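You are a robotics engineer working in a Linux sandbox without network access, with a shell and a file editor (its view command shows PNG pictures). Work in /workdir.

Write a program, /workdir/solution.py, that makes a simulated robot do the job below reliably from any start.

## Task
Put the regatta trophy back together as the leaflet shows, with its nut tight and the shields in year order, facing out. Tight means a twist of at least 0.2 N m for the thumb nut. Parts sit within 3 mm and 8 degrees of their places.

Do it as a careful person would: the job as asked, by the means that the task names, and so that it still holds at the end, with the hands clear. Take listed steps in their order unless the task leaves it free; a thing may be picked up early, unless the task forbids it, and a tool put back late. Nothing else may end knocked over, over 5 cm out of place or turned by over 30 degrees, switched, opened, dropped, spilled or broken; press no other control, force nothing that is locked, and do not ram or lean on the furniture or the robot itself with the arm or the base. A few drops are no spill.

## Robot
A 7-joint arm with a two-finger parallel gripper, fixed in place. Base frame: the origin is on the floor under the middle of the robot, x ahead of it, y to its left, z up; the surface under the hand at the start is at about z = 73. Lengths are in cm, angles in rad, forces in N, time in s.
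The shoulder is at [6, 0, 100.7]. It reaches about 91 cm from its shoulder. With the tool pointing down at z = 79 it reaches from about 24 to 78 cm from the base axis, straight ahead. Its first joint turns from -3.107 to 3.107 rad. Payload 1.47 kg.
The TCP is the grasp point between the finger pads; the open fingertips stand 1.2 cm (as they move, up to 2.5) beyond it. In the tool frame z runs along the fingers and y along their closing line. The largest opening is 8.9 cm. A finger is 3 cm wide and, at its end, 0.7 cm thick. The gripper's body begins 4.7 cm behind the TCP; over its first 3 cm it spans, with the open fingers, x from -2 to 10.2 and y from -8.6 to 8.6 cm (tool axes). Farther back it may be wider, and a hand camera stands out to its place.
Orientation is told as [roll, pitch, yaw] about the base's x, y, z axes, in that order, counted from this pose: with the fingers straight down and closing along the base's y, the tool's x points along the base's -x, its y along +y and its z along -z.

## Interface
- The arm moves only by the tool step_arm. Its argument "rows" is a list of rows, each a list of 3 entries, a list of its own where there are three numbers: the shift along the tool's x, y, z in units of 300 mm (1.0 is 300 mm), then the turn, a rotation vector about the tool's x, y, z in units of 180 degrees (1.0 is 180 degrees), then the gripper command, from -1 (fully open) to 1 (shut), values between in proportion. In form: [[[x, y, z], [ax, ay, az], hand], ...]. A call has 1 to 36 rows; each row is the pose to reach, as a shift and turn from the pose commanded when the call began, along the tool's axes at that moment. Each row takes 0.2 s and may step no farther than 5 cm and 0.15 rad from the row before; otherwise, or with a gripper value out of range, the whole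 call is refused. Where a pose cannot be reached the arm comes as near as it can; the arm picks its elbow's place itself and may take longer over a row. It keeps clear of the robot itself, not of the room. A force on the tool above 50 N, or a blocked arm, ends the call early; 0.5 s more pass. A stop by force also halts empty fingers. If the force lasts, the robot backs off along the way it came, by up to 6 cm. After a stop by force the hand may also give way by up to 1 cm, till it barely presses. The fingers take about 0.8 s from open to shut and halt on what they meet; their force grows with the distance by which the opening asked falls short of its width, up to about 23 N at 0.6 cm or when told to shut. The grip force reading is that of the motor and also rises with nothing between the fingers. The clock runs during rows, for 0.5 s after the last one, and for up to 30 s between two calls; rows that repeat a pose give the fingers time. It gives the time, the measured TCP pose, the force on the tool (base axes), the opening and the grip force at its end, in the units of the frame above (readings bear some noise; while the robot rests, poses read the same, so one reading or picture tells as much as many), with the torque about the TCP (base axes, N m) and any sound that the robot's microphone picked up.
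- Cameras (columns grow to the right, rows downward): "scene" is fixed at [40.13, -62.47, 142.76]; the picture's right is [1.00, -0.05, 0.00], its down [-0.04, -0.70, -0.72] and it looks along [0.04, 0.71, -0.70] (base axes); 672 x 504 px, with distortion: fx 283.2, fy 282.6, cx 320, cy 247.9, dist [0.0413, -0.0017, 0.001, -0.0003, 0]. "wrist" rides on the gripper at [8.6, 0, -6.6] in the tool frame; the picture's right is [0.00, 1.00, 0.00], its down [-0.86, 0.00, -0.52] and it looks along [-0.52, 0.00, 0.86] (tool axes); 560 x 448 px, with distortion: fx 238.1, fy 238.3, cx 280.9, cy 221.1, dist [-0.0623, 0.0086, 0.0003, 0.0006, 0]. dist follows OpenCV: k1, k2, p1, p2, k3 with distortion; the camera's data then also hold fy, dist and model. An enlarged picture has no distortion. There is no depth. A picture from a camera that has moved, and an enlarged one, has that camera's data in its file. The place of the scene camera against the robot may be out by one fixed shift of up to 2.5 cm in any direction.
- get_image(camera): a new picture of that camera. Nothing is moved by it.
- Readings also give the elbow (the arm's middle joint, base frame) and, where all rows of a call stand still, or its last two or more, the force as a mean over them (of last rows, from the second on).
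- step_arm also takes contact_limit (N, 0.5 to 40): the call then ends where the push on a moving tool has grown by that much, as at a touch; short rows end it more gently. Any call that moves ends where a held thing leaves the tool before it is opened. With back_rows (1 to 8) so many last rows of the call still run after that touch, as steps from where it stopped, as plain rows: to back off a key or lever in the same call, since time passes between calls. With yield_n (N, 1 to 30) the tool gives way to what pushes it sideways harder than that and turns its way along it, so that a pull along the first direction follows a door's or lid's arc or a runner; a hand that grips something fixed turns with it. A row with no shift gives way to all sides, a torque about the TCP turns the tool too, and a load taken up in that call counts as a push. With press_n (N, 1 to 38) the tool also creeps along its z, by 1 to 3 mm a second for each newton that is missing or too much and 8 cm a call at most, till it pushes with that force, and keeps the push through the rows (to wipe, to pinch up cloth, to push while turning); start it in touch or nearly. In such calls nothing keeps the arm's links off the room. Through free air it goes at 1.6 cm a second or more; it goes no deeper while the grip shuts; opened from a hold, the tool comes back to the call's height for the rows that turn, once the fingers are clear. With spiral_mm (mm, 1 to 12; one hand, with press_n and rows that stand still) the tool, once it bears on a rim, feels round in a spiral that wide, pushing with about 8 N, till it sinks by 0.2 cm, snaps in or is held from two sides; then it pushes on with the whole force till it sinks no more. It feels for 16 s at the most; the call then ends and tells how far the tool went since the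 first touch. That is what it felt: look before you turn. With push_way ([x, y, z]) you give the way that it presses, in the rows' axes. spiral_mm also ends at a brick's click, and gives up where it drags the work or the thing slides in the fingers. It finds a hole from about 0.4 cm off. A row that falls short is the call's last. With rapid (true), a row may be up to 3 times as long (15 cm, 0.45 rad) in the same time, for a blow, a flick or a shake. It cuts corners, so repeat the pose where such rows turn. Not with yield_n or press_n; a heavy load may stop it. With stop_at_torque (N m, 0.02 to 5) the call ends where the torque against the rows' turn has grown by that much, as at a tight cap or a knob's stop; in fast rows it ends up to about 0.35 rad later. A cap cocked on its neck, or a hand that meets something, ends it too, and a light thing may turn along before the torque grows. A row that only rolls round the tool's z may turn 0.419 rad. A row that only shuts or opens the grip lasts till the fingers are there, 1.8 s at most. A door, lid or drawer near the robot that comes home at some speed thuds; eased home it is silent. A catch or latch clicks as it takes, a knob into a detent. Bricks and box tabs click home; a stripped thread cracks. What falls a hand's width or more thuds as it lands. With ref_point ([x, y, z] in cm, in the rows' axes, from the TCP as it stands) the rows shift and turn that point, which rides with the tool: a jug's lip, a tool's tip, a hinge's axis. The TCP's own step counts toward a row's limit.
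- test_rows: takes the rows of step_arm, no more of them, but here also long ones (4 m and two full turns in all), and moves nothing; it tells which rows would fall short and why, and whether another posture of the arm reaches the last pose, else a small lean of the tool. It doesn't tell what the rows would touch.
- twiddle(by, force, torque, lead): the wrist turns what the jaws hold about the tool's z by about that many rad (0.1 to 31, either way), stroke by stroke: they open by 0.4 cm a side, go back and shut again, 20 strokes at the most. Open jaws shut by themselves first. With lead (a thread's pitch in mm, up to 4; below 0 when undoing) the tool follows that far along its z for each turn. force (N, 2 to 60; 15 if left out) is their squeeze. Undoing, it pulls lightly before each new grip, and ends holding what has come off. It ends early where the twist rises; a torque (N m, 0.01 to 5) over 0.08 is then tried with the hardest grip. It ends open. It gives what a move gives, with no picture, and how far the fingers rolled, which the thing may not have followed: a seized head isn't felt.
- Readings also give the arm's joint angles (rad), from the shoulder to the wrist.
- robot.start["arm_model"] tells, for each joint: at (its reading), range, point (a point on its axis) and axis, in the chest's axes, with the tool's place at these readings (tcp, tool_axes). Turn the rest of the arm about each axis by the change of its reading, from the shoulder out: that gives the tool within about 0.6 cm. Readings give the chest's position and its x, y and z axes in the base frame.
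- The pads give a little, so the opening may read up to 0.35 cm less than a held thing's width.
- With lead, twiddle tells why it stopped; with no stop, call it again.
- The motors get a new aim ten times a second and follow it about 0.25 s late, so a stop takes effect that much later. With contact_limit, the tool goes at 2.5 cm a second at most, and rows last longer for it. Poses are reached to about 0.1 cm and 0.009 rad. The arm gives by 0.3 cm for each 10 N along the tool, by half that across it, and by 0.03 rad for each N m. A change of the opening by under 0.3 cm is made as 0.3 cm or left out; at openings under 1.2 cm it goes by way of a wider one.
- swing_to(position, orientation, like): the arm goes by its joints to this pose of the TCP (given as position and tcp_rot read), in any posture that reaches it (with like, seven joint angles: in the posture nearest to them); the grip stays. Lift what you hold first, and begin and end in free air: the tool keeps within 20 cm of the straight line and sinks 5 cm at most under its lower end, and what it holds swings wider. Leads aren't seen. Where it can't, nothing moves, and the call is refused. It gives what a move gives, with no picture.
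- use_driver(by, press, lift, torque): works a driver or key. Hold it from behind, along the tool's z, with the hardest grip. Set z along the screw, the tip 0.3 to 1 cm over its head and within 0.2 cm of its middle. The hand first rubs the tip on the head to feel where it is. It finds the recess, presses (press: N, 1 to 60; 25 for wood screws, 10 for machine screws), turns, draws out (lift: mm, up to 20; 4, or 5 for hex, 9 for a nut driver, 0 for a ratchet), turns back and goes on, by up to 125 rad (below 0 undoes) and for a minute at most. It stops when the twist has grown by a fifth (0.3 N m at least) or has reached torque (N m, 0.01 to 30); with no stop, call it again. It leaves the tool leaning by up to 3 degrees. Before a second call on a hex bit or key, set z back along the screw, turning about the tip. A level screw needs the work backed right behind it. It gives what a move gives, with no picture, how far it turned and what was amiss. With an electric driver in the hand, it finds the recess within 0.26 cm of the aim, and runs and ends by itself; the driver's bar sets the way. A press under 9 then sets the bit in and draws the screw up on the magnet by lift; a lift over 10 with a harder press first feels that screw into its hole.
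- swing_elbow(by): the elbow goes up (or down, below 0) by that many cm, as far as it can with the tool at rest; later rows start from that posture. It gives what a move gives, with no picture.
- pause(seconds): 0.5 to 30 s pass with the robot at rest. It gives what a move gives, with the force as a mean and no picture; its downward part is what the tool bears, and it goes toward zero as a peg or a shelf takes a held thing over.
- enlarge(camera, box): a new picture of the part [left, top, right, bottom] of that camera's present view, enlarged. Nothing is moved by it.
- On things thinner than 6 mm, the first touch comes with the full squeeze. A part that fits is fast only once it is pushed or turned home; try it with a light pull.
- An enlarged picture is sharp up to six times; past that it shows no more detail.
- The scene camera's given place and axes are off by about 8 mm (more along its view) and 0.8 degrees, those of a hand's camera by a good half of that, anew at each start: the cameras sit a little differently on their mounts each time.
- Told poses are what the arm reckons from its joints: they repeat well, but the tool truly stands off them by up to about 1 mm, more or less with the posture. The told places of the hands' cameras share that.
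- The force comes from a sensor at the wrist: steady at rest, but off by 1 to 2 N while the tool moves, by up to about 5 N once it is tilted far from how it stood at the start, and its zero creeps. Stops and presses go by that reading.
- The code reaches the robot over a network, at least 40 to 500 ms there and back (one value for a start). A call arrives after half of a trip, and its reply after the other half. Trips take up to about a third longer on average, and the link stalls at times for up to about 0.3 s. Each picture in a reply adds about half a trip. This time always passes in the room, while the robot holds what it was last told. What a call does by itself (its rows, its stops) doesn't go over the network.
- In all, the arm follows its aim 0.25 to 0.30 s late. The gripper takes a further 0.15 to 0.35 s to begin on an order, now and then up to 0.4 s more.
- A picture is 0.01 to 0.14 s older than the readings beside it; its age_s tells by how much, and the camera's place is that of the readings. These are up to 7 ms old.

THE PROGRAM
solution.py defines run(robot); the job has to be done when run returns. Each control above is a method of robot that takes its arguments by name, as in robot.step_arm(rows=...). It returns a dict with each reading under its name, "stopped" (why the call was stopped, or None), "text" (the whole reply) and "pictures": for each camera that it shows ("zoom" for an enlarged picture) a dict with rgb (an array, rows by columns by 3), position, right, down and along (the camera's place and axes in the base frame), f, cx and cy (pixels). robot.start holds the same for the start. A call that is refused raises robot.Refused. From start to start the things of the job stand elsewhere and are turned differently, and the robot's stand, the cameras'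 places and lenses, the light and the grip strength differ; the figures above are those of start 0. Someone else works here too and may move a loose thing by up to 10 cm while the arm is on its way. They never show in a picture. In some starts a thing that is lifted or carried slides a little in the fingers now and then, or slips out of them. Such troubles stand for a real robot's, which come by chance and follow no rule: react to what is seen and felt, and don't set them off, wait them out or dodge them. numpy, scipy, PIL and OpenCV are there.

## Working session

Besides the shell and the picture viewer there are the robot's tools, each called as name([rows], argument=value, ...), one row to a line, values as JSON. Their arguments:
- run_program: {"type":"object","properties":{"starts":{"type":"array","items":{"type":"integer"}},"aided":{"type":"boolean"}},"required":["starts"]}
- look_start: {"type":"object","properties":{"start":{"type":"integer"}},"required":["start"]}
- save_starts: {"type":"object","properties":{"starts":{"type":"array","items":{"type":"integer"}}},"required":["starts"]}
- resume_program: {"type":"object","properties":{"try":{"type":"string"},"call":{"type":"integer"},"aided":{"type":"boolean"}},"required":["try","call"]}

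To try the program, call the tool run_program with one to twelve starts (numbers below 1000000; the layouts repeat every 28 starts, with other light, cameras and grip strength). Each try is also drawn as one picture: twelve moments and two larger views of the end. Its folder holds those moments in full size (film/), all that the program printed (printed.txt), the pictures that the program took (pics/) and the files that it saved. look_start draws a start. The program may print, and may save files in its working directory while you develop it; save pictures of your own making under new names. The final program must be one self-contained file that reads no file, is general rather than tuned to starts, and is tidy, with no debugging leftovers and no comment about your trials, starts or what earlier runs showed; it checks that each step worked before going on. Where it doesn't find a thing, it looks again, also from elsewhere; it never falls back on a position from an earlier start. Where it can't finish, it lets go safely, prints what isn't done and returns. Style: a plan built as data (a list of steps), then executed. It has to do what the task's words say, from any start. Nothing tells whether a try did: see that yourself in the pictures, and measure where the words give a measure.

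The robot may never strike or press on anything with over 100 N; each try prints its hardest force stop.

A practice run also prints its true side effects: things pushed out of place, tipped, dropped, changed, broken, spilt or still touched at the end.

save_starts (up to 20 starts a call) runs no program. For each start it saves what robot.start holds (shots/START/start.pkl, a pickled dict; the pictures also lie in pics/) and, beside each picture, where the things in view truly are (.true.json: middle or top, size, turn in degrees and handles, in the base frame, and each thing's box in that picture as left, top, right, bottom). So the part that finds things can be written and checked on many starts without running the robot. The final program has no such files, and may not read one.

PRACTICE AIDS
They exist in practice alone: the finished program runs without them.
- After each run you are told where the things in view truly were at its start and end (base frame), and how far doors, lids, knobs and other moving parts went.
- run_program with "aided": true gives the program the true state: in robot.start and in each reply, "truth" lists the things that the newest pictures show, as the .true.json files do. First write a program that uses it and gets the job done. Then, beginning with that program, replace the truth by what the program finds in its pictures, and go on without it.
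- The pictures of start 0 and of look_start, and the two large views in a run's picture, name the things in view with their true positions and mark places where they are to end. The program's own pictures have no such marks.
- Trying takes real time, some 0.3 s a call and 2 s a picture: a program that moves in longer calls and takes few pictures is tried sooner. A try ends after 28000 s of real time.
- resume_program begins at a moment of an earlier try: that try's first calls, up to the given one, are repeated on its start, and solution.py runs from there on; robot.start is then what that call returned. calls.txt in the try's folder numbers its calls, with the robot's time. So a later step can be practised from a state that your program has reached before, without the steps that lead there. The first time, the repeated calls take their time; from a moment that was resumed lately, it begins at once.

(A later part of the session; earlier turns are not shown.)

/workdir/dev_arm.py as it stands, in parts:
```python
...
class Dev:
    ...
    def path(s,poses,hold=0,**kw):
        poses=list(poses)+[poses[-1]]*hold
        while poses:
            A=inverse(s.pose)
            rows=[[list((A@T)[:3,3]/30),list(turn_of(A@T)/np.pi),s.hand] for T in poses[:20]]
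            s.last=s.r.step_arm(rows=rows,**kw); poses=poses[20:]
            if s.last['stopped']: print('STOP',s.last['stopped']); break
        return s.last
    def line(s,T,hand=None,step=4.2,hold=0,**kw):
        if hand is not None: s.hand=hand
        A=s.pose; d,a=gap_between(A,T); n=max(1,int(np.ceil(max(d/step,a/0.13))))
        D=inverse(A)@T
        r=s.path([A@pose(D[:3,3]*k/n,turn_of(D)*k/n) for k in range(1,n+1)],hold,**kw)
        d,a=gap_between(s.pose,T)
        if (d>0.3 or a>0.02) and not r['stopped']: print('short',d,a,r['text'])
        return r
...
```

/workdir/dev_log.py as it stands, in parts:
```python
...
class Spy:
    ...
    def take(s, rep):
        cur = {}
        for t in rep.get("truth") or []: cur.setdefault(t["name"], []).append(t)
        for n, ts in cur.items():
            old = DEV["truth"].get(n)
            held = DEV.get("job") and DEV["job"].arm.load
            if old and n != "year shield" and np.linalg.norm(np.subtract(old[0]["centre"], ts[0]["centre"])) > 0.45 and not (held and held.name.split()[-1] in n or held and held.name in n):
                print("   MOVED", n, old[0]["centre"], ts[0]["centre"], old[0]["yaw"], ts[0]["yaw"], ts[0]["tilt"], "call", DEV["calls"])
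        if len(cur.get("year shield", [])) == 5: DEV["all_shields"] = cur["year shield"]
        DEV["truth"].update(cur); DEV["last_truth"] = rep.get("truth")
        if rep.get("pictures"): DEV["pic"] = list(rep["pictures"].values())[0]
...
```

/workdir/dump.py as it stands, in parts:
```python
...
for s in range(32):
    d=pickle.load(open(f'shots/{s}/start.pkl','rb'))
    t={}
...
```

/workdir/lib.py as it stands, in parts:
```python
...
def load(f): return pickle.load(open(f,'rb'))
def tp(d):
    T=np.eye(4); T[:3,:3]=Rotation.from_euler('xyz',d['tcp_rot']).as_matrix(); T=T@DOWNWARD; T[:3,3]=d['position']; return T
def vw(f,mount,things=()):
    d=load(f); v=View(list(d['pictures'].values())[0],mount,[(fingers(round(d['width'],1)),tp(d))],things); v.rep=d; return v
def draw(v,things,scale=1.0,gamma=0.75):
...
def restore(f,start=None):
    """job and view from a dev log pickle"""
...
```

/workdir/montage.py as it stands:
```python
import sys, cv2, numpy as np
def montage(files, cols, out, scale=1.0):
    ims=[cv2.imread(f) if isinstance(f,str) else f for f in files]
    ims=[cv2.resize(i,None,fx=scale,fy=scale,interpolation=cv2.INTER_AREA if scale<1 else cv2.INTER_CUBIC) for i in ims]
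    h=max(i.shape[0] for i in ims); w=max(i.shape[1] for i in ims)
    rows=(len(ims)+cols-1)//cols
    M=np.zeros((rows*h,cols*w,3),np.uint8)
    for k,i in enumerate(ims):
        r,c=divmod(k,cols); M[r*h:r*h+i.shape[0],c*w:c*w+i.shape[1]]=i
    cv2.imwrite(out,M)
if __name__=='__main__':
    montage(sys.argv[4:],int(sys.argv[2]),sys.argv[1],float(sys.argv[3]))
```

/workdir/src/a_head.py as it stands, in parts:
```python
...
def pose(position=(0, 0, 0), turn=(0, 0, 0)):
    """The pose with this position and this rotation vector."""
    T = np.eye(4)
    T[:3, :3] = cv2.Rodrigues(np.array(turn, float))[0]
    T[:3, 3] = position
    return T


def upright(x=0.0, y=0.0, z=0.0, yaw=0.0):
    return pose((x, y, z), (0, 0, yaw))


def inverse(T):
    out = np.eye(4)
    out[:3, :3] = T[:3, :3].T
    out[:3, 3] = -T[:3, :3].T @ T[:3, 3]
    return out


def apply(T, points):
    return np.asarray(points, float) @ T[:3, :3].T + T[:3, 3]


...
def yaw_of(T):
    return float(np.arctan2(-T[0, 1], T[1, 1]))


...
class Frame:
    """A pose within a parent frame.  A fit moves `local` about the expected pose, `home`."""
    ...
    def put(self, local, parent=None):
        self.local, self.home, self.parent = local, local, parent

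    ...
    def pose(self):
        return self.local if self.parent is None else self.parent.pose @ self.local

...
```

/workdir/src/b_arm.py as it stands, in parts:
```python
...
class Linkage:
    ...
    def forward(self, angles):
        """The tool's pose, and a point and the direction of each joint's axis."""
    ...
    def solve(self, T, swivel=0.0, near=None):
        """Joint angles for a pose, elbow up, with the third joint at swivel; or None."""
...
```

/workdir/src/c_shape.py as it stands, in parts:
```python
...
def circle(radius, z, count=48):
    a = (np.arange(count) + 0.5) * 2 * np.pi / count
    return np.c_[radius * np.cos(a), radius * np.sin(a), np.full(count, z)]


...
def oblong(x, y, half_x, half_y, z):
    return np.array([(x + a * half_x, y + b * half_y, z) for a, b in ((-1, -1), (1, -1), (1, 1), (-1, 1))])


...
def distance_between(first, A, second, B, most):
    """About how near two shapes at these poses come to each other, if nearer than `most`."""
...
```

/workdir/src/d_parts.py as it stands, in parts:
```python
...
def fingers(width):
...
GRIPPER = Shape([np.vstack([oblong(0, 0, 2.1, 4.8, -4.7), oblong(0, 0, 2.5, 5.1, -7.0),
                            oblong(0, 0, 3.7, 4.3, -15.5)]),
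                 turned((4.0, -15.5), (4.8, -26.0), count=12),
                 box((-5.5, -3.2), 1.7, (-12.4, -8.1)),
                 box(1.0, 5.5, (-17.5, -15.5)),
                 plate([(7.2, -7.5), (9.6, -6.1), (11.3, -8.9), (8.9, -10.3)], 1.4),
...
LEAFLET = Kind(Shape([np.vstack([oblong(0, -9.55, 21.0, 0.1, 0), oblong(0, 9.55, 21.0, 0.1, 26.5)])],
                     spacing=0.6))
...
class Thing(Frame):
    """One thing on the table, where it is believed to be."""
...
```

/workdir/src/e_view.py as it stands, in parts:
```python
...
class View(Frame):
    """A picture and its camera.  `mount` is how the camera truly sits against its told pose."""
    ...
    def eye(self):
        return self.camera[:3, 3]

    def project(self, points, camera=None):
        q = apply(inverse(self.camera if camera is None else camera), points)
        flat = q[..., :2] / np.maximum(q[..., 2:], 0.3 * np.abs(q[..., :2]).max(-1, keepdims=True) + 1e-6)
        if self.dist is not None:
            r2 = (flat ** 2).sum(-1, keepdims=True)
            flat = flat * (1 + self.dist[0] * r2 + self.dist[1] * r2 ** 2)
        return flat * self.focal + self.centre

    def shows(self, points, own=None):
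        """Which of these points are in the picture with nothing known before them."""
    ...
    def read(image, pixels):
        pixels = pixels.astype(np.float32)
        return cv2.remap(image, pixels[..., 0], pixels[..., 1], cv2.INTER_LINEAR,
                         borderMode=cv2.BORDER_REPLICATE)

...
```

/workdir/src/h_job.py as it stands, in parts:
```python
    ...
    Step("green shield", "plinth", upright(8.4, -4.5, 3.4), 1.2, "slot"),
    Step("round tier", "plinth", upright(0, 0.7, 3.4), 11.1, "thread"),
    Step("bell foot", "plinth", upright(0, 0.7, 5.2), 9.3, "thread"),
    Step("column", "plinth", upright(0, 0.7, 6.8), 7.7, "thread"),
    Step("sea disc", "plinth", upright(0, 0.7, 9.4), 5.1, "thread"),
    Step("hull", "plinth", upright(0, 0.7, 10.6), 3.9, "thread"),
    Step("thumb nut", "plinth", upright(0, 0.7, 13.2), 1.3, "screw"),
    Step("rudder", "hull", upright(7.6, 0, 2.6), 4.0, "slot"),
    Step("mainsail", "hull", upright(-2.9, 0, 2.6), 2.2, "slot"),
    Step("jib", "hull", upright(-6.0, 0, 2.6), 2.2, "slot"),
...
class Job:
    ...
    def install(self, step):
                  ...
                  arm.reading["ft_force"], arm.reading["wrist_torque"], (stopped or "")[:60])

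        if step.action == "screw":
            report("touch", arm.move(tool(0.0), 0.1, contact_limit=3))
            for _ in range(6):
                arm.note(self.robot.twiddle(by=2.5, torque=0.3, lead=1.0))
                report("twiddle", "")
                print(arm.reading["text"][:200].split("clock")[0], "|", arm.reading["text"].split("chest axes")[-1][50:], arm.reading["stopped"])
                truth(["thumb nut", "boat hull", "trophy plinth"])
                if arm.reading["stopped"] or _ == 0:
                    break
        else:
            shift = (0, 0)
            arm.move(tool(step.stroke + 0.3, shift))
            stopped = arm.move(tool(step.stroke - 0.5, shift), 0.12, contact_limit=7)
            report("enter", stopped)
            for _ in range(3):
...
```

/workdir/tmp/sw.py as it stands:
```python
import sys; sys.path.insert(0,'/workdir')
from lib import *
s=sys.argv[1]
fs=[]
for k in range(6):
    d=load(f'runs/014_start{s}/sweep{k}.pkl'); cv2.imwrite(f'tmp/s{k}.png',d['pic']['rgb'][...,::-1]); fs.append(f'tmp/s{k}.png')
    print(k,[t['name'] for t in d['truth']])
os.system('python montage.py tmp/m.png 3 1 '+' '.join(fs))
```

View /workdir/tmp/m.png

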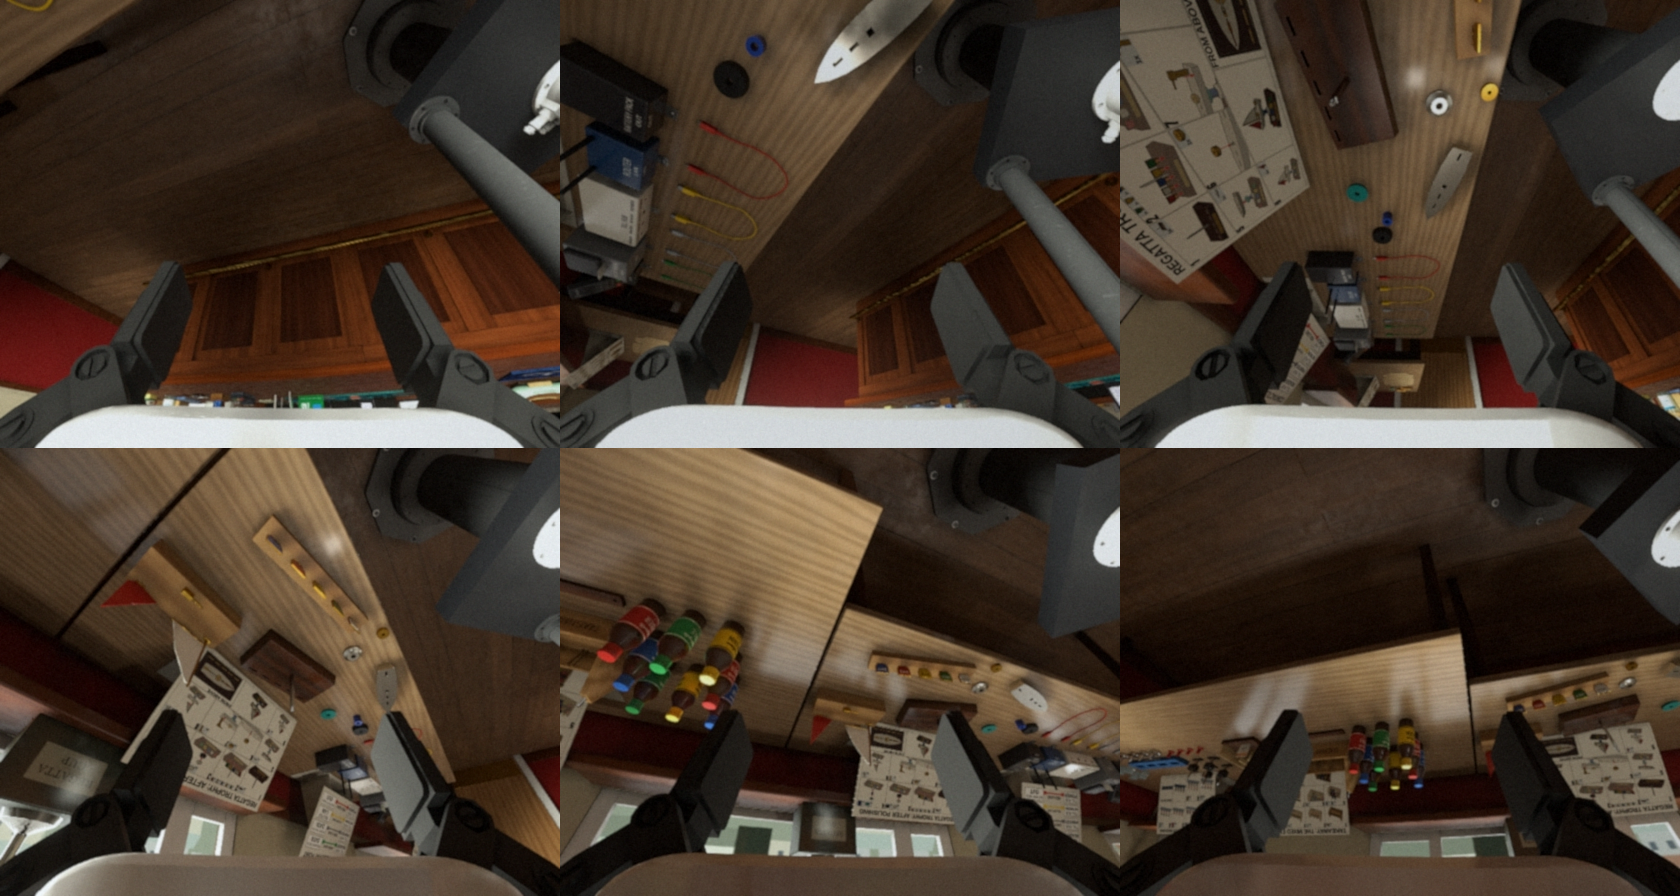

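View /workdir/start0/pics/000_scene.png

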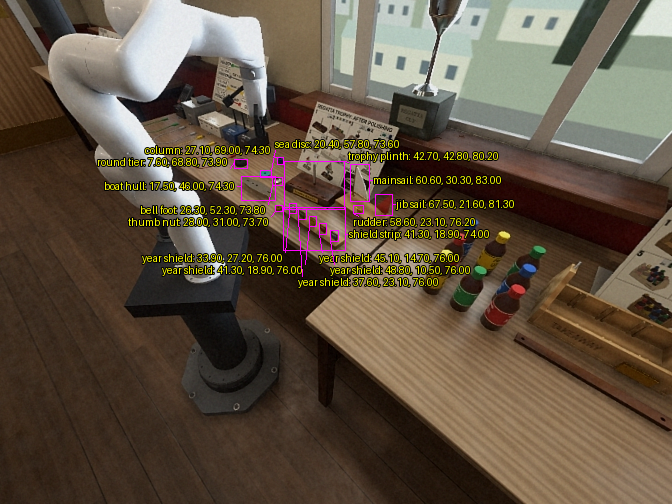

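```bash
cd /workdir; ls shots/0 shots/0/pics; cat > tmp/lay.py <<'E'
import sys; sys.path.insert(0,'/workdir')
from lib import *
im=np.full((4*330,7*240,3),255,np.uint8)
for s in range(28):
    tr={}
    for f in glob.glob(f'shots/{s}/pics/*.true.json'):
        j=json.load(open(f)); j=j if isinstance(j,list) else j.get('things',j)
        cur={}
        for t in j: cur.setdefault(t['name'],[]).append(t)
        for n,v in cur.items():
            if len(v)>=len(tr.get(n,[])): tr[n]=v
    ox,oy=(s%7)*240+125,(s//7)*330+230
    P=lambda x,y:(int(ox-y*1.3),int(oy-x*2*0.65))
    st=load(f'shots/{s}/start.pkl')
    cv2.circle(im,P(6,0),3,(0,0,0),-1); cv2.circle(im,P(6,0),int(72*1.3),(200,200,200),1)
    cv2.putText(im,str(s),(ox-110,oy-130),0,0.6,(0,0,0),1)
    cv2.drawMarker(im,P(*st['position'][:2]),(255,0,255),0,8); cv2.drawMarker(im,P(*st['pictures']['scene']['position'][:2]),(255,0,0),1,8)
    for n,v in tr.items():
        for t in v:
            c=t['centre']; sz=t['size']; T=upright(c[0],c[1],0,np.radians(t['yaw']))
            q=apply(T,oblong(0,0,sz[0]/2,sz[1]/2,0)); cv2.polylines(im,[np.array([P(*p[:2]) for p in q])],True,(0,0,255) if 'plinth' in n else (0,140,0) if 'leaf' in n else (0,0,0),1)
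    if s==0: print(tr['trophy plinth'])
    print(s,np.round(st['position']),[n for n in tr if n not in ('trophy plinth', 'round tier', 'bell foot', 'column', 'sea disc', 'boat hull', 'mainsail', 'jib sail', 'rudder', 'year shield','thumb nut')], np.round(st['pictures']['scene']['position']))
cv2.imwrite('tmp/m.png',im)
E
python tmp/lay.py; ls runs/014_start10 | grep -v pkl | grep -v "^0"; ls runs/014_start10/film
```

```text
shots/0:
pics
start.pkl

shots/0/pics:
000_scene.json
000_scene.png
000_scene.true.json
000_wrist.json
000_wrist.png
000_wrist.true.json
[{'name': 'trophy plinth', 'centre': [42.7, 42.8, 80.2], 'size': [23.6, 12.6, 14.5], 'yaw': -39.0, 'tilt': 0, 'foot_top_z': [73.0, 87.5], 'box': [284, 161, 344, 209]}]
0 [ 25.  36. 104.] ['shield strip'] [ 40. -62. 143.]
1 [ 47.   2. 107.] ['shield strip'] [ 41. -47. 128.]
calls.txt
film
film.png
pics
printed.txt
solution.py
00_0s.png
01_35s.png
02_61s.png
03_98s.png
04_148s.png
05_208s.png
06_262s.png
07_373s.png
08_429s.png
09_534s.png
10_576s.png
11_583s.pngTraceback (most recent call last):
  File "/workdir/tmp/lay.py", line 20, in <module>
    c=t['centre']; sz=t['size']; T=upright(c[0],c[1],0,np.radians(t['yaw']))
                      ~^^^^^^^^
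KeyError: 'size'
```

```bash
cd /workdir; sed -i "s/sz=t\['size'\]/sz=t.get('size') or [t.get('diameter',3)]*2/; s/t\['yaw'\]/t.get('yaw',0)/" tmp/lay.py; python tmp/lay.py; python - <<'E'
import pickle,numpy as np
np.set_printoptions(precision=2,suppress=True,linewidth=170)
for s in (7,9,10,11,13,14):
    for k in range(6):
        d=pickle.load(open(f'/workdir/runs/014_start{s}/sweep{k}.pkl','rb'))
        for t in d['truth']:
            if 'leaf' in t['name']: print(s,k,t)
E
```

```text
[{'name': 'trophy plinth', 'centre': [42.7, 42.8, 80.2], 'size': [23.6, 12.6, 14.5], 'yaw': -39.0, 'tilt': 0, 'foot_top_z': [73.0, 87.5], 'box': [284, 161, 344, 209]}]
0 [ 25.  36. 104.] ['shield strip'] [ 40. -62. 143.]
1 [ 47.   2. 107.] ['shield strip'] [ 41. -47. 128.]
2 [ -5.  52. 106.] ['red lead'] [ 39.  64. 142.]
3 [ 37.   2. 110.] ['shield strip'] [  7.  50. 142.]
4 [ 17.  47. 103.] ['shield strip'] [ 39.  49. 142.]
5 [ 12.  47. 104.] ['red lead'] [ 40.  64. 126.]
6 [ 17.  40. 109.] ['shield strip'] [ 40.  49. 142.]
7 [ 25.  35. 109.] ['shield strip'] [ 39. -47. 144.]
8 [ 51.  -1. 101.] ['shield strip'] [  7. -62. 128.]
9 [ -3.  37. 100.] [] [ 39.  64. 142.]
10 [ 46.  -8. 102.] ['red plug'] [  6. -63. 143.]
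11 [ 47. -20. 106.] ['sail block'] [  6. -48. 143.]
12 [ 41.  32. 109.] ['sail block'] [  6.  50. 126.]
13 [ 26.  35. 105.] ['shield strip'] [ 21. -62. 143.]
14 [ 43.  31. 104.] ['leaflet'] [  7.  50. 126.]
15 [ 43.  24. 100.] ['shield strip'] [ 40. -62. 143.]
16 [ 43.   4. 105.] ['shield strip'] [ 39.  63. 126.]
17 [ 39.  -4. 109.] [] [  7.  50. 142.]
18 [ 46.   7. 102.] ['shield strip'] [ 40.  49. 142.]
19 [ 39.  29. 107.] ['shield strip'] [ 40.  64. 142.]
20 [ 13.  44. 107.] [] [ 40.  50. 142.]
21 [ 13.  39. 100.] [] [ 39.  49. 142.]
22 [ 16.  50. 100.] ['shield strip'] [ 42. -47. 129.]
23 [ 43. -18. 100.] ['sail block'] [  6.  63. 127.]
24 [ 12.  47. 102.] ['leaflet'] [ 39.  49. 126.]
25 [45. 28. 99.] ['sail block'] [ 40. -48. 143.]
26 [ 22.  37. 102.] ['shield strip'] [ 39.  49. 126.]
27 [ 45.  29. 102.] ['shield strip'] [ 41. -48. 143.]
7 2 {'name': 'leaflet', 'centre': [49.4, 58.2, 86.3], 'size': [42.0, 19.3, 26.5], 'yaw': -45.0, 'tilt': 0, 'foot_top_z': [73.0, 99.5]}
10 4 {'name': 'leaflet', 'centre': [80.6, -28.0, 86.3], 'size': [42.0, 19.3, 26.5], 'yaw': -90.0, 'tilt': 0, 'foot_top_z': [73.0, 99.5]}
11 3 {'name': 'leaflet', 'centre': [74.2, 7.5, 86.3], 'size': [42.0, 19.3, 26.5], 'yaw': -89.0, 'tilt': 0, 'foot_top_z': [73.0, 99.5]}
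13 2 {'name': 'leaflet', 'centre': [54.7, 59.9, 86.3], 'size': [42.0, 19.3, 26.5], 'yaw': -45.0, 'tilt': 0, 'foot_top_z': [73.0, 99.5]}
14 2 {'name': 'leaflet', 'centre': [52.0, 54.8, 86.3], 'size': [42.0, 19.3, 26.5], 'yaw': -45.0, 'tilt': 0, 'foot_top_z': [73.0, 99.5]}
```

View /workdir/runs/014_start10/film/07_373s.png

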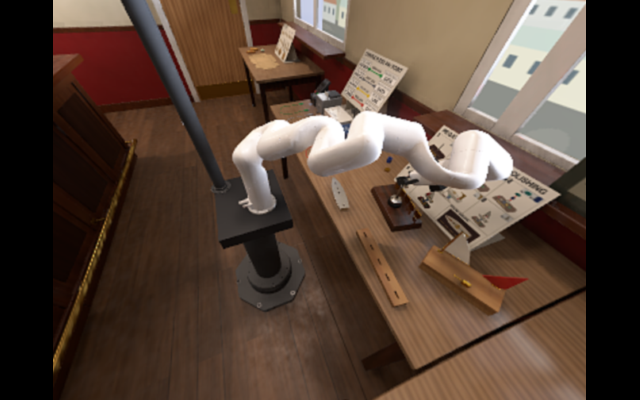

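View /workdir/tmp/m.png

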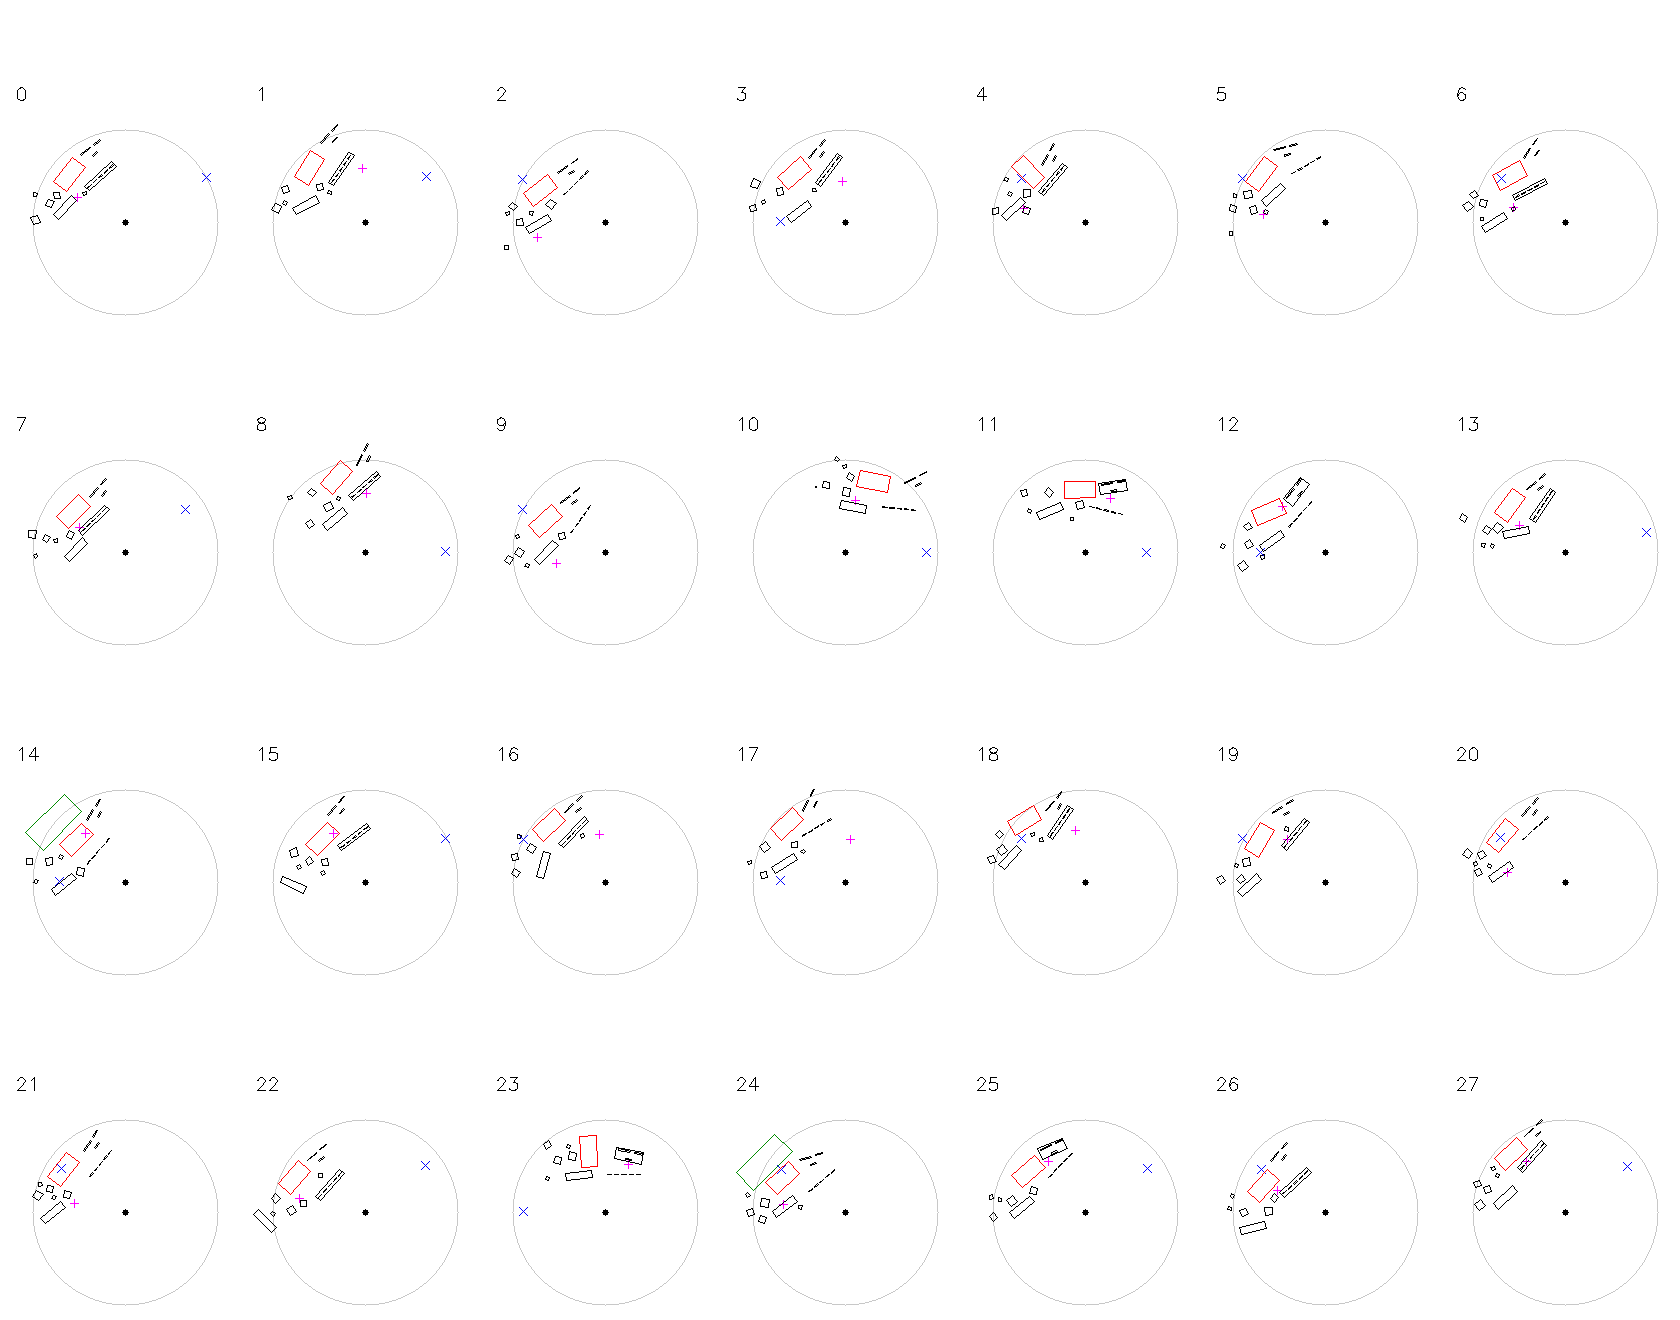

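```bash
cd /workdir; sed -n '238,250p' runs/014_start10/calls.txt | cut -c1-250; ls runs/014_start10/*column*.jpg; ls runs/014_start10/pics | grep -E "^2[3-6].*png"; cat runs/014_start10/printed.txt | sed -n '/^column call 2[34]/,+12p' | cut -c1-200 | head -30
```

```text
238 373.2 s enlarge
239 376.1 s step_arm
240 377.6 s swing_to
241 379.8 s swing_to
242 381.9 s swing_to
243 383.1 s swing_to
244 384.9 s step_arm
245 386.4 s step_arm
246 386.5 s get_image
247 386.6 s get_image
248 389.6 s step_arm
249 390.6 s swing_to
250 391.4 s swing_to
runs/014_start10/038_pick_column.jpg
232_zoom.png
234_zoom.png
243_zoom.png
250_zoom.png
257_zoom.png
264_zoom.png
266_zoom.png
column call 238 t 373.1
TROUBLE the force on the tool passed its limit at 125 N (the readings are from after the stop); the commanded pose is now the measured one [77.56  6.34 87.28] call 243 t 383.1 0]]
stops so far: 1, the hardest at 125 N
stopped: the force on the tool passed its limit at 125 N (the readings are from after the stop); the commanded pose is now the measured one
   was at [77.5  6.3 74.3]
   now {'centre': [77.5, 6.3, 74.3], 'yaw': 141.0, 'tilt': 0, 'foot_top_z': [73.0, 75.6]}
column call 247 t 386.4
  038_pick_column [0.95]  true-off [ 0.1  0.2 -0. ] {'cost': 0.26}
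TROUBLE stopped in row 3: the force on the tool changed by as much as was asked; the commanded pose now lies on the row's line, as far along as the tool got [77.9   6.25 84.78] call 255 t 396.9 0]]
stops so far: 4, the hardest at 125 N
stopped in row 3: the force on the tool changed by as much as was asked; the commanded pose now lies on the row's line, as far along as the tool got
   was at [77.364  6.13  74.315]
   now {'centre': [77.5, 6.3, 74.3], 'yaw': 141.0, 'tilt': 0, 'foot_top_z': [73.0, 75.6]}
```

```bash
cd /workdir; python tmp/sw.py 10 >/dev/null; python montage.py tmp/m.png 3 1 tmp/s2.png tmp/s3.png tmp/s4.png runs/014_start10/038_pick_column.jpg runs/014_start10/pics/250_zoom.png runs/014_start10/pics/000_wrist.png; ls runs/014_start10/pics | grep -E "^2[3-6]"; cat runs/014_start10/pics/243_zoom.json | head -c 600
```

```text
232_zoom.json
232_zoom.png
234_zoom.json
234_zoom.png
243_zoom.json
243_zoom.png
250_zoom.json
250_zoom.png
257_zoom.json
257_zoom.png
264_zoom.json
264_zoom.png
266_zoom.json
266_zoom.png
{"position": [60.08, -22.77, 102.46], "right": [-0.8284, -0.5601, -0.0044], "down": [-0.5428, 0.8046, -0.2409], "along": [0.1384, -0.1973, -0.9706], "f": 1008.0, "cx": 262.2, "cy": -63.3, "age_s": 0.036}
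```

View /workdir/tmp/m.png

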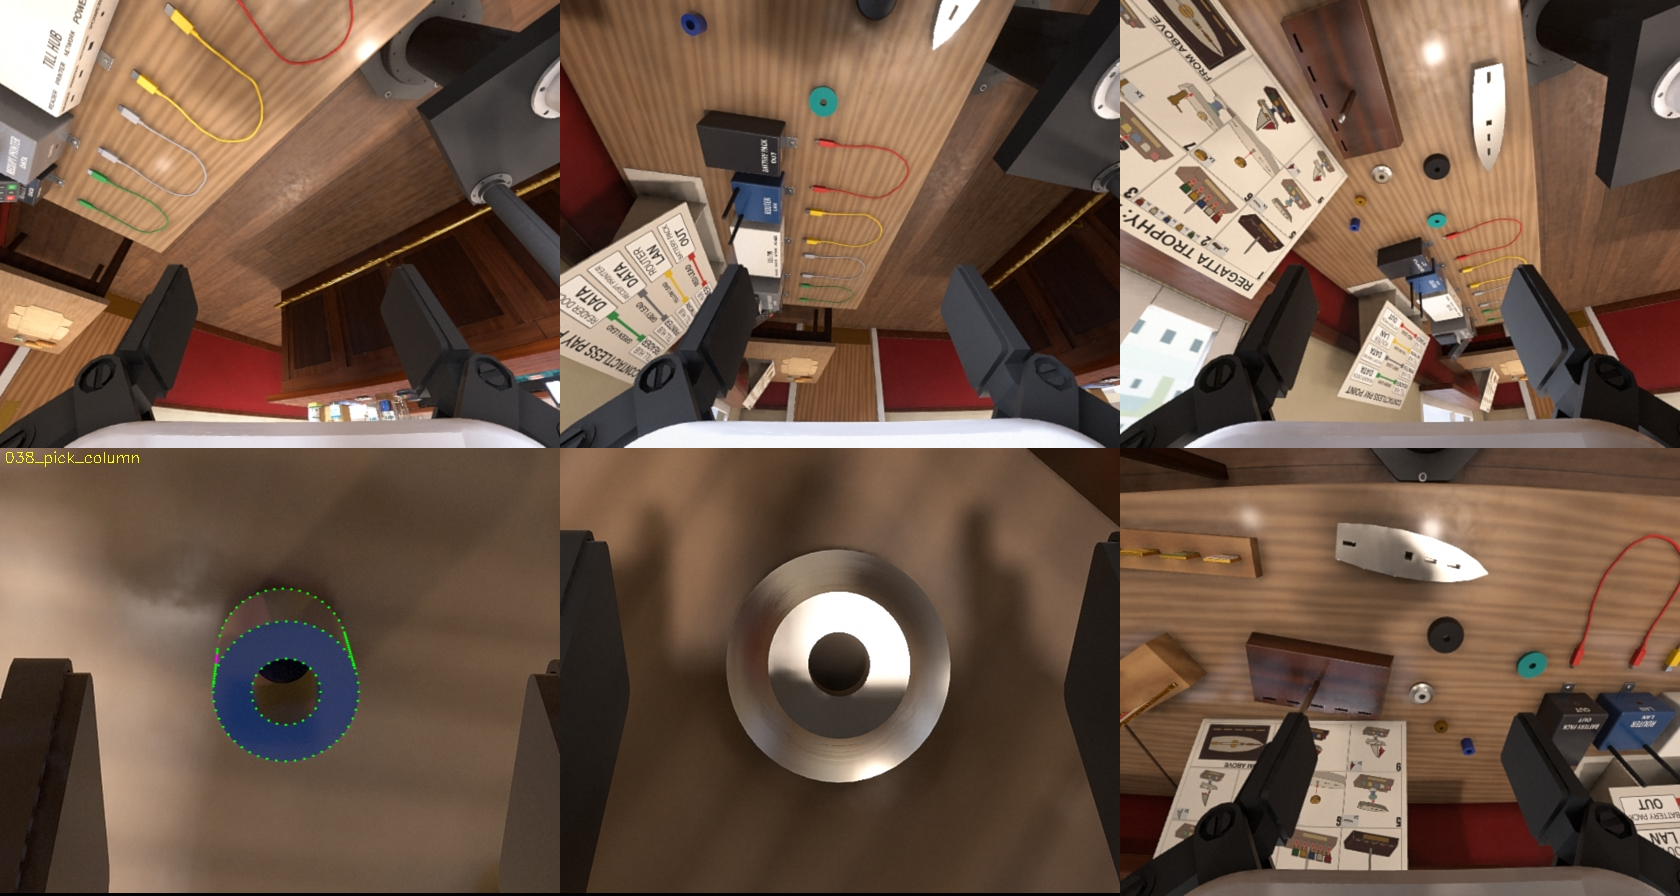

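```bash
cd /workdir; cat > t1.py <<'E'
from lib import *
job,v=restore('runs/014_start10/038_pick_column.pkl')
a=job.arm; T=a.hand.pose; print(T, job.things['leaflet'].pose)
q=a.linkage.solve(T); print(q, a.linkage.forward(q)[1])
for t in a.things:
    print(t.name, round(distance_between(GRIPPER,T,t.shape,t.pose,20),1),end='; ')
tp_=load('runs/014_start10/true.pkl')
d=load('runs/014_start10/sweep4.pkl'); 
for n,t in job.things.items(): t.put(tp_[n])
v=View(d['pic'],job.eye.mount,[(fingers(d['width']),d['hand'])],a.things)
cv2.imwrite('tmp/a.png',draw(v,a.things,1.5))
st=load('shots/10/start.pkl'); v=View(st['pictures']['wrist'],job.eye.mount,[(fingers(8.9),tp(st))],a.things)
cv2.imwrite('tmp/b.png',draw(v,a.things,1.5))
os.system('python montage.py tmp/m.png 2 1 tmp/a.png tmp/b.png')
E
python t1.py; grep -n "" runs/014_start10/printed.txt | grep -A12 "column call 247" | cut -c1-300
```

```text
[[ 0.923  0.105  0.371 78.55 ]
 [ 0.099 -0.995  0.035  6.4  ]
 [ 0.373  0.005 -0.928 86.6  ]
 [ 0.     0.     0.     1.   ]] [[  0.    1.    0.   80.6]
 [ -1.    0.    0.  -28. ]
 [  0.    0.    1.   73. ]
 [  0.    0.    0.    1. ]]
[ 0.088  0.74   0.     1.406  0.004  0.614 -0.021] [[  5.99    0.01  100.71 ]
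 [  5.99    0.01  100.71 ]
 [ 25.679   1.742 122.338]
 [ 29.533   2.085 118.8  ]
 [ 62.366   4.962 106.673]
 [ 62.366   4.962 106.673]
 [ 72.995   5.887 100.503]]
plinth 14.2; strip 20; block 20; leaflet 8.0; round tier 20; bell foot 20; column 14.0; sea disc 15.3; hull 20; thumb nut 12.9; rudder 20; mainsail 20; jib 20; red shield 20; white shield 20; blue shield 20; yellow shield 20; green shield 14.1; 80:column call 247 t 386.4
81:  038_pick_column [0.95]  true-off [ 0.1  0.2 -0. ] {'cost': 0.26}
82:TROUBLE stopped in row 3: the force on the tool changed by as much as was asked; the commanded pose now lies on the row's line, as far along as the tool got [77.9   6.25 84.78] call 255 t 396.9 0]]
83:stops so far: 4, the hardest at 125 N
84:stopped in row 3: the force on the tool changed by as much as was asked; the commanded pose now lies on the row's line, as far along as the tool got
85:   was at [77.364  6.13  74.315]
86:   now {'centre': [77.5, 6.3, 74.3], 'yaw': 141.0, 'tilt': 0, 'foot_top_z': [73.0, 75.6]}
87:column call 259 t 399.9
88:TROUBLE the force on the tool passed its limit at 75 N (the readings are from after the stop); the commanded pose is now the measured one [77.79  6.38 86.61] call 261 t 403.9 0.0, 1.0]]
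89:stops so far: 5, the hardest at 125 N
90:stopped: the force on the tool passed its limit at 75 N (the readings are from after the stop); the commanded pose is now the measured one
91:   was at [77.5  6.3 74.3]
92:   now {'centre': [77.5, 6.3, 74.3], 'yaw': 141.0, 'tilt': 0, 'foot_top_z': [73.0, 75.6]}
```

View /workdir/tmp/m.png

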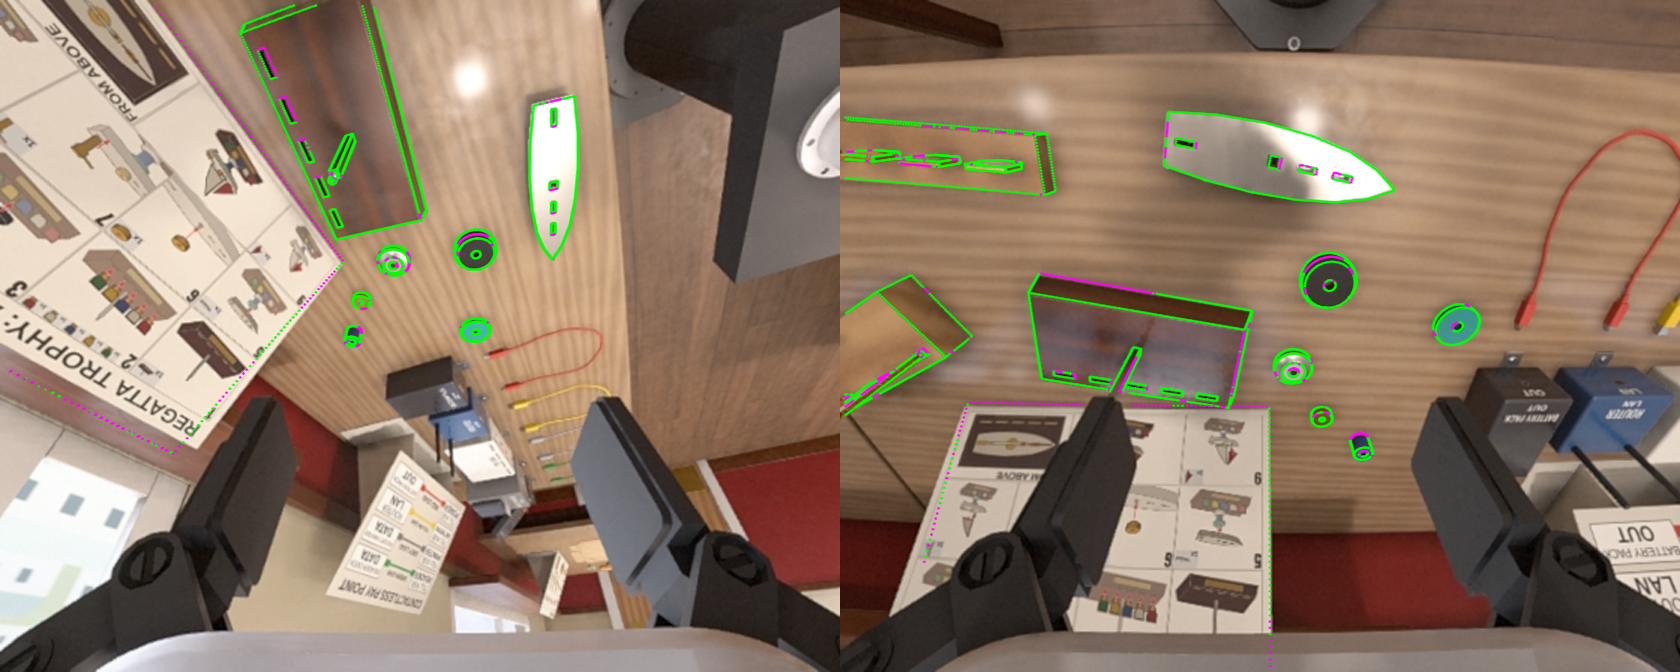

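```bash
cd /workdir; cat > t2.py <<'E'
from lib import *
ims=[]
for s in (7,10,11,13,14,9):
    tp_=load(f'runs/014_start{s}/true.pkl'); L=tp_['leaflet']; print(s, L[:3,3], np.degrees(yaw_of(L)), (inverse(L)@tp_['plinth'])[:2,3], (inverse(L)@pose((6,0,73)))[:2,3])
    st=load(f'shots/{s}/start.pkl'); 
    v=View(st['pictures']['scene'],Frame())
    xs,ys=np.meshgrid(np.arange(-80,60,0.25),np.arange(40,-55,-0.25))
    P=apply(L,np.stack([xs,ys,0*xs],-1)); im=v.read(v.rgb,v.project(P))[...,::-1].copy()
    im=((im/255.)**0.7*255).astype(np.uint8)
    for x in range(-80,60,20): cv2.putText(im,str(x),(int((x+80)*4),370),0,0.4,(0,255,255)); cv2.line(im,(int((x+80)*4),0),(int((x+80)*4),380),(0,255,255),1)
    for y in range(-40,40,20): cv2.putText(im,str(y),(0,int((40-y)*4)),0,0.4,(0,255,255)); cv2.line(im,(0,int((40-y)*4)),(560,int((40-y)*4)),(0,255,255),1)
    cv2.imwrite(f'tmp/o{s}.png',im); ims.append(f'tmp/o{s}.png')
os.system('python montage.py tmp/m.png 3 1 '+' '.join(ims))
E
python t2.py
```

```text
7 [49.4 58.2 73. ] -45.0 [  4.667 -21.637] [ 10.465 -71.842]
10 [ 80.6 -28.   73. ] -90.0 [ -6.  -20.3] [-28.  -74.6]
11 [74.2  7.5 73. ] -89.0 [  3.249 -20.16 ] [  6.309 -68.321]
13 [54.7 59.9 73. ] -45.0 [  3.465 -21.284] [  7.92  -76.792]
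14 [52.  54.8 73. ] -45.0 [  2.899 -21.708] [  6.223 -71.276]
9 [45.9 59.3 73. ] -47.0 [ -0.897 -20.904] [ 16.158 -69.624]
```

View /workdir/tmp/m.png

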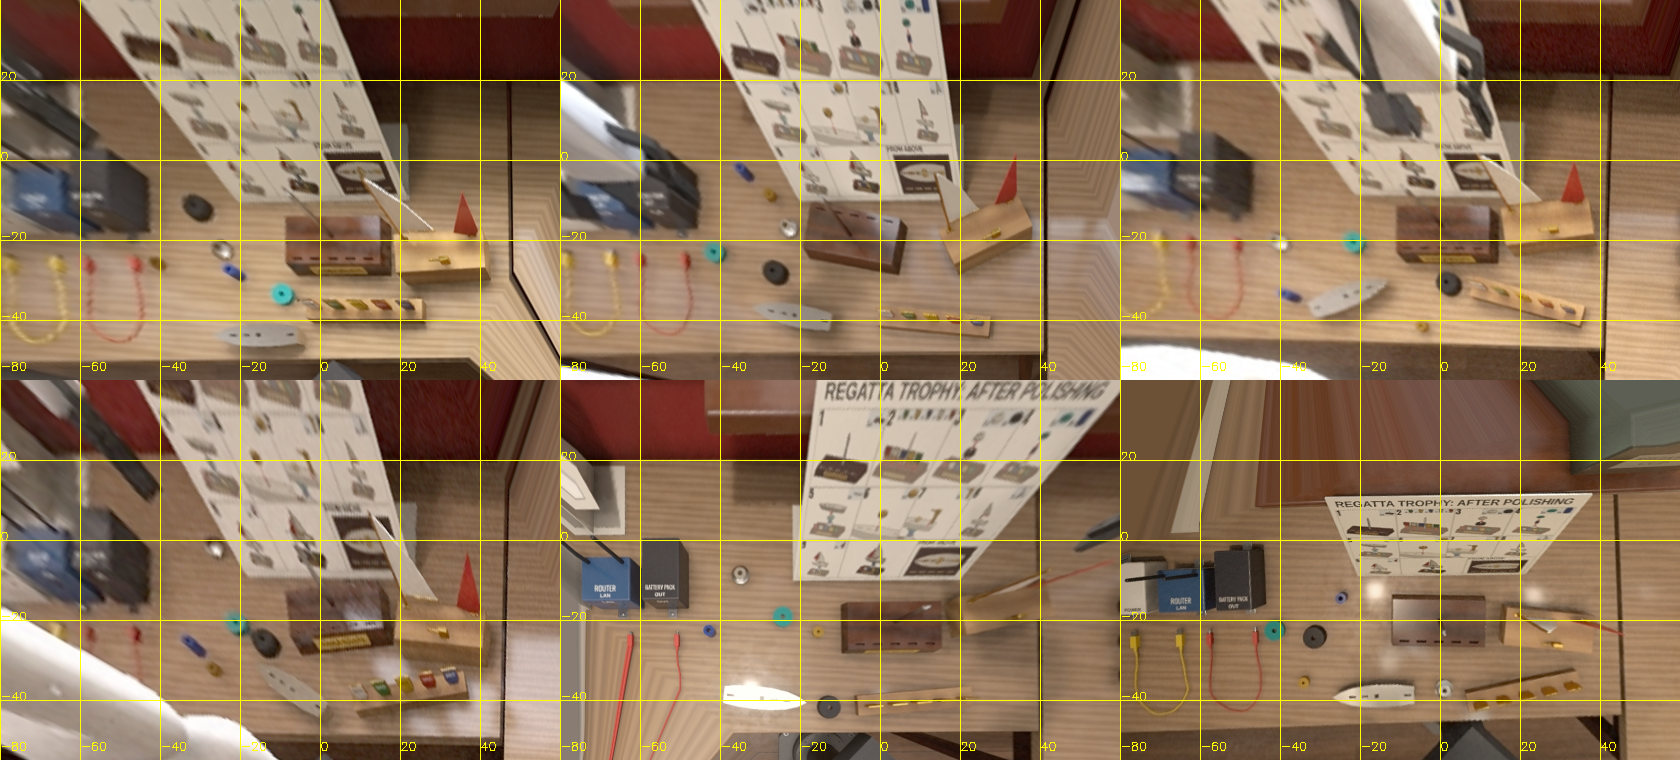

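```bash
cd /workdir; cat > t2.py <<'E'
from lib import *
ims=[]
for s in (10,11,7,13,14):
    tp_=load(f'runs/014_start{s}/true.pkl'); L=tp_['leaflet']
    mount=Frame()
    for f in sorted(glob.glob(f'runs/014_start{s}/0*.pkl'))[:1]: mount.local=load(f)['mount']
    vs=[]
    for k in range(6):
        d=load(f'runs/014_start{s}/sweep{k}.pkl'); lf=Thing('l',LEAFLET); lf.put(L); vs.append(View(d['pic'],mount,[(fingers(d['width']),d['hand']),(GRIPPER,d['hand'])][:1],[lf]))
    st=load(f'shots/{s}/start.pkl'); vs.append(View(st['pictures']['wrist'],mount,[(fingers(8.9),tp(st))],[lf]))
    ys,zs=np.meshgrid(np.arange(-5,30,0.25),np.arange(40,-5,-0.25))
    tot=np.zeros(ys.shape); cnt=np.zeros(ys.shape)+3
    for v in vs:
        g=np.hypot(cv2.Sobel(v.tone,-1,1,0),cv2.Sobel(v.tone,-1,0,1)).sum(2)/8; g=g**2/(g**2+0.1**2)
        for x in list(range(-40,-22,3))+list(range(24,60,4)):
            P=apply(L,np.stack([0*ys+x,ys,zs],-1)); ok=v.shows(P.reshape(-1,3)).reshape(ys.shape)&(v.project(P)[...,1]<400)
            tot+=ok*v.read(g,v.project(P)); cnt+=ok
    im=cv2.resize(np.clip(tot/cnt*400,0,255).astype(np.uint8),None,fx=2.4,fy=2.4); im=cv2.cvtColor(im,cv2.COLOR_GRAY2BGR)
    for y in range(0,30,5): cv2.putText(im,str(y),(int((y+5)*9.6),425),0,0.4,(0,255,255)); cv2.line(im,(int((y+5)*9.6),0),(int((y+5)*9.6),500),(0,120,120),1)
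    for z in range(0,40,5): cv2.putText(im,str(z),(0,int((40-z)*9.6)),0,0.4,(0,255,255)); cv2.line(im,(0,int((40-z)*9.6)),(560,int((40-z)*9.6)),(0,120,120),1)
    cv2.imwrite(f'tmp/o{s}.png',im); ims.append(f'tmp/o{s}.png')
os.system('python montage.py tmp/m.png 5 1 '+' '.join(ims))
E
python t2.py; python tmp/sw.py 11 >/dev/null; cp tmp/m.png tmp/m2.png; python t2.py
```

```text
(no output)
```

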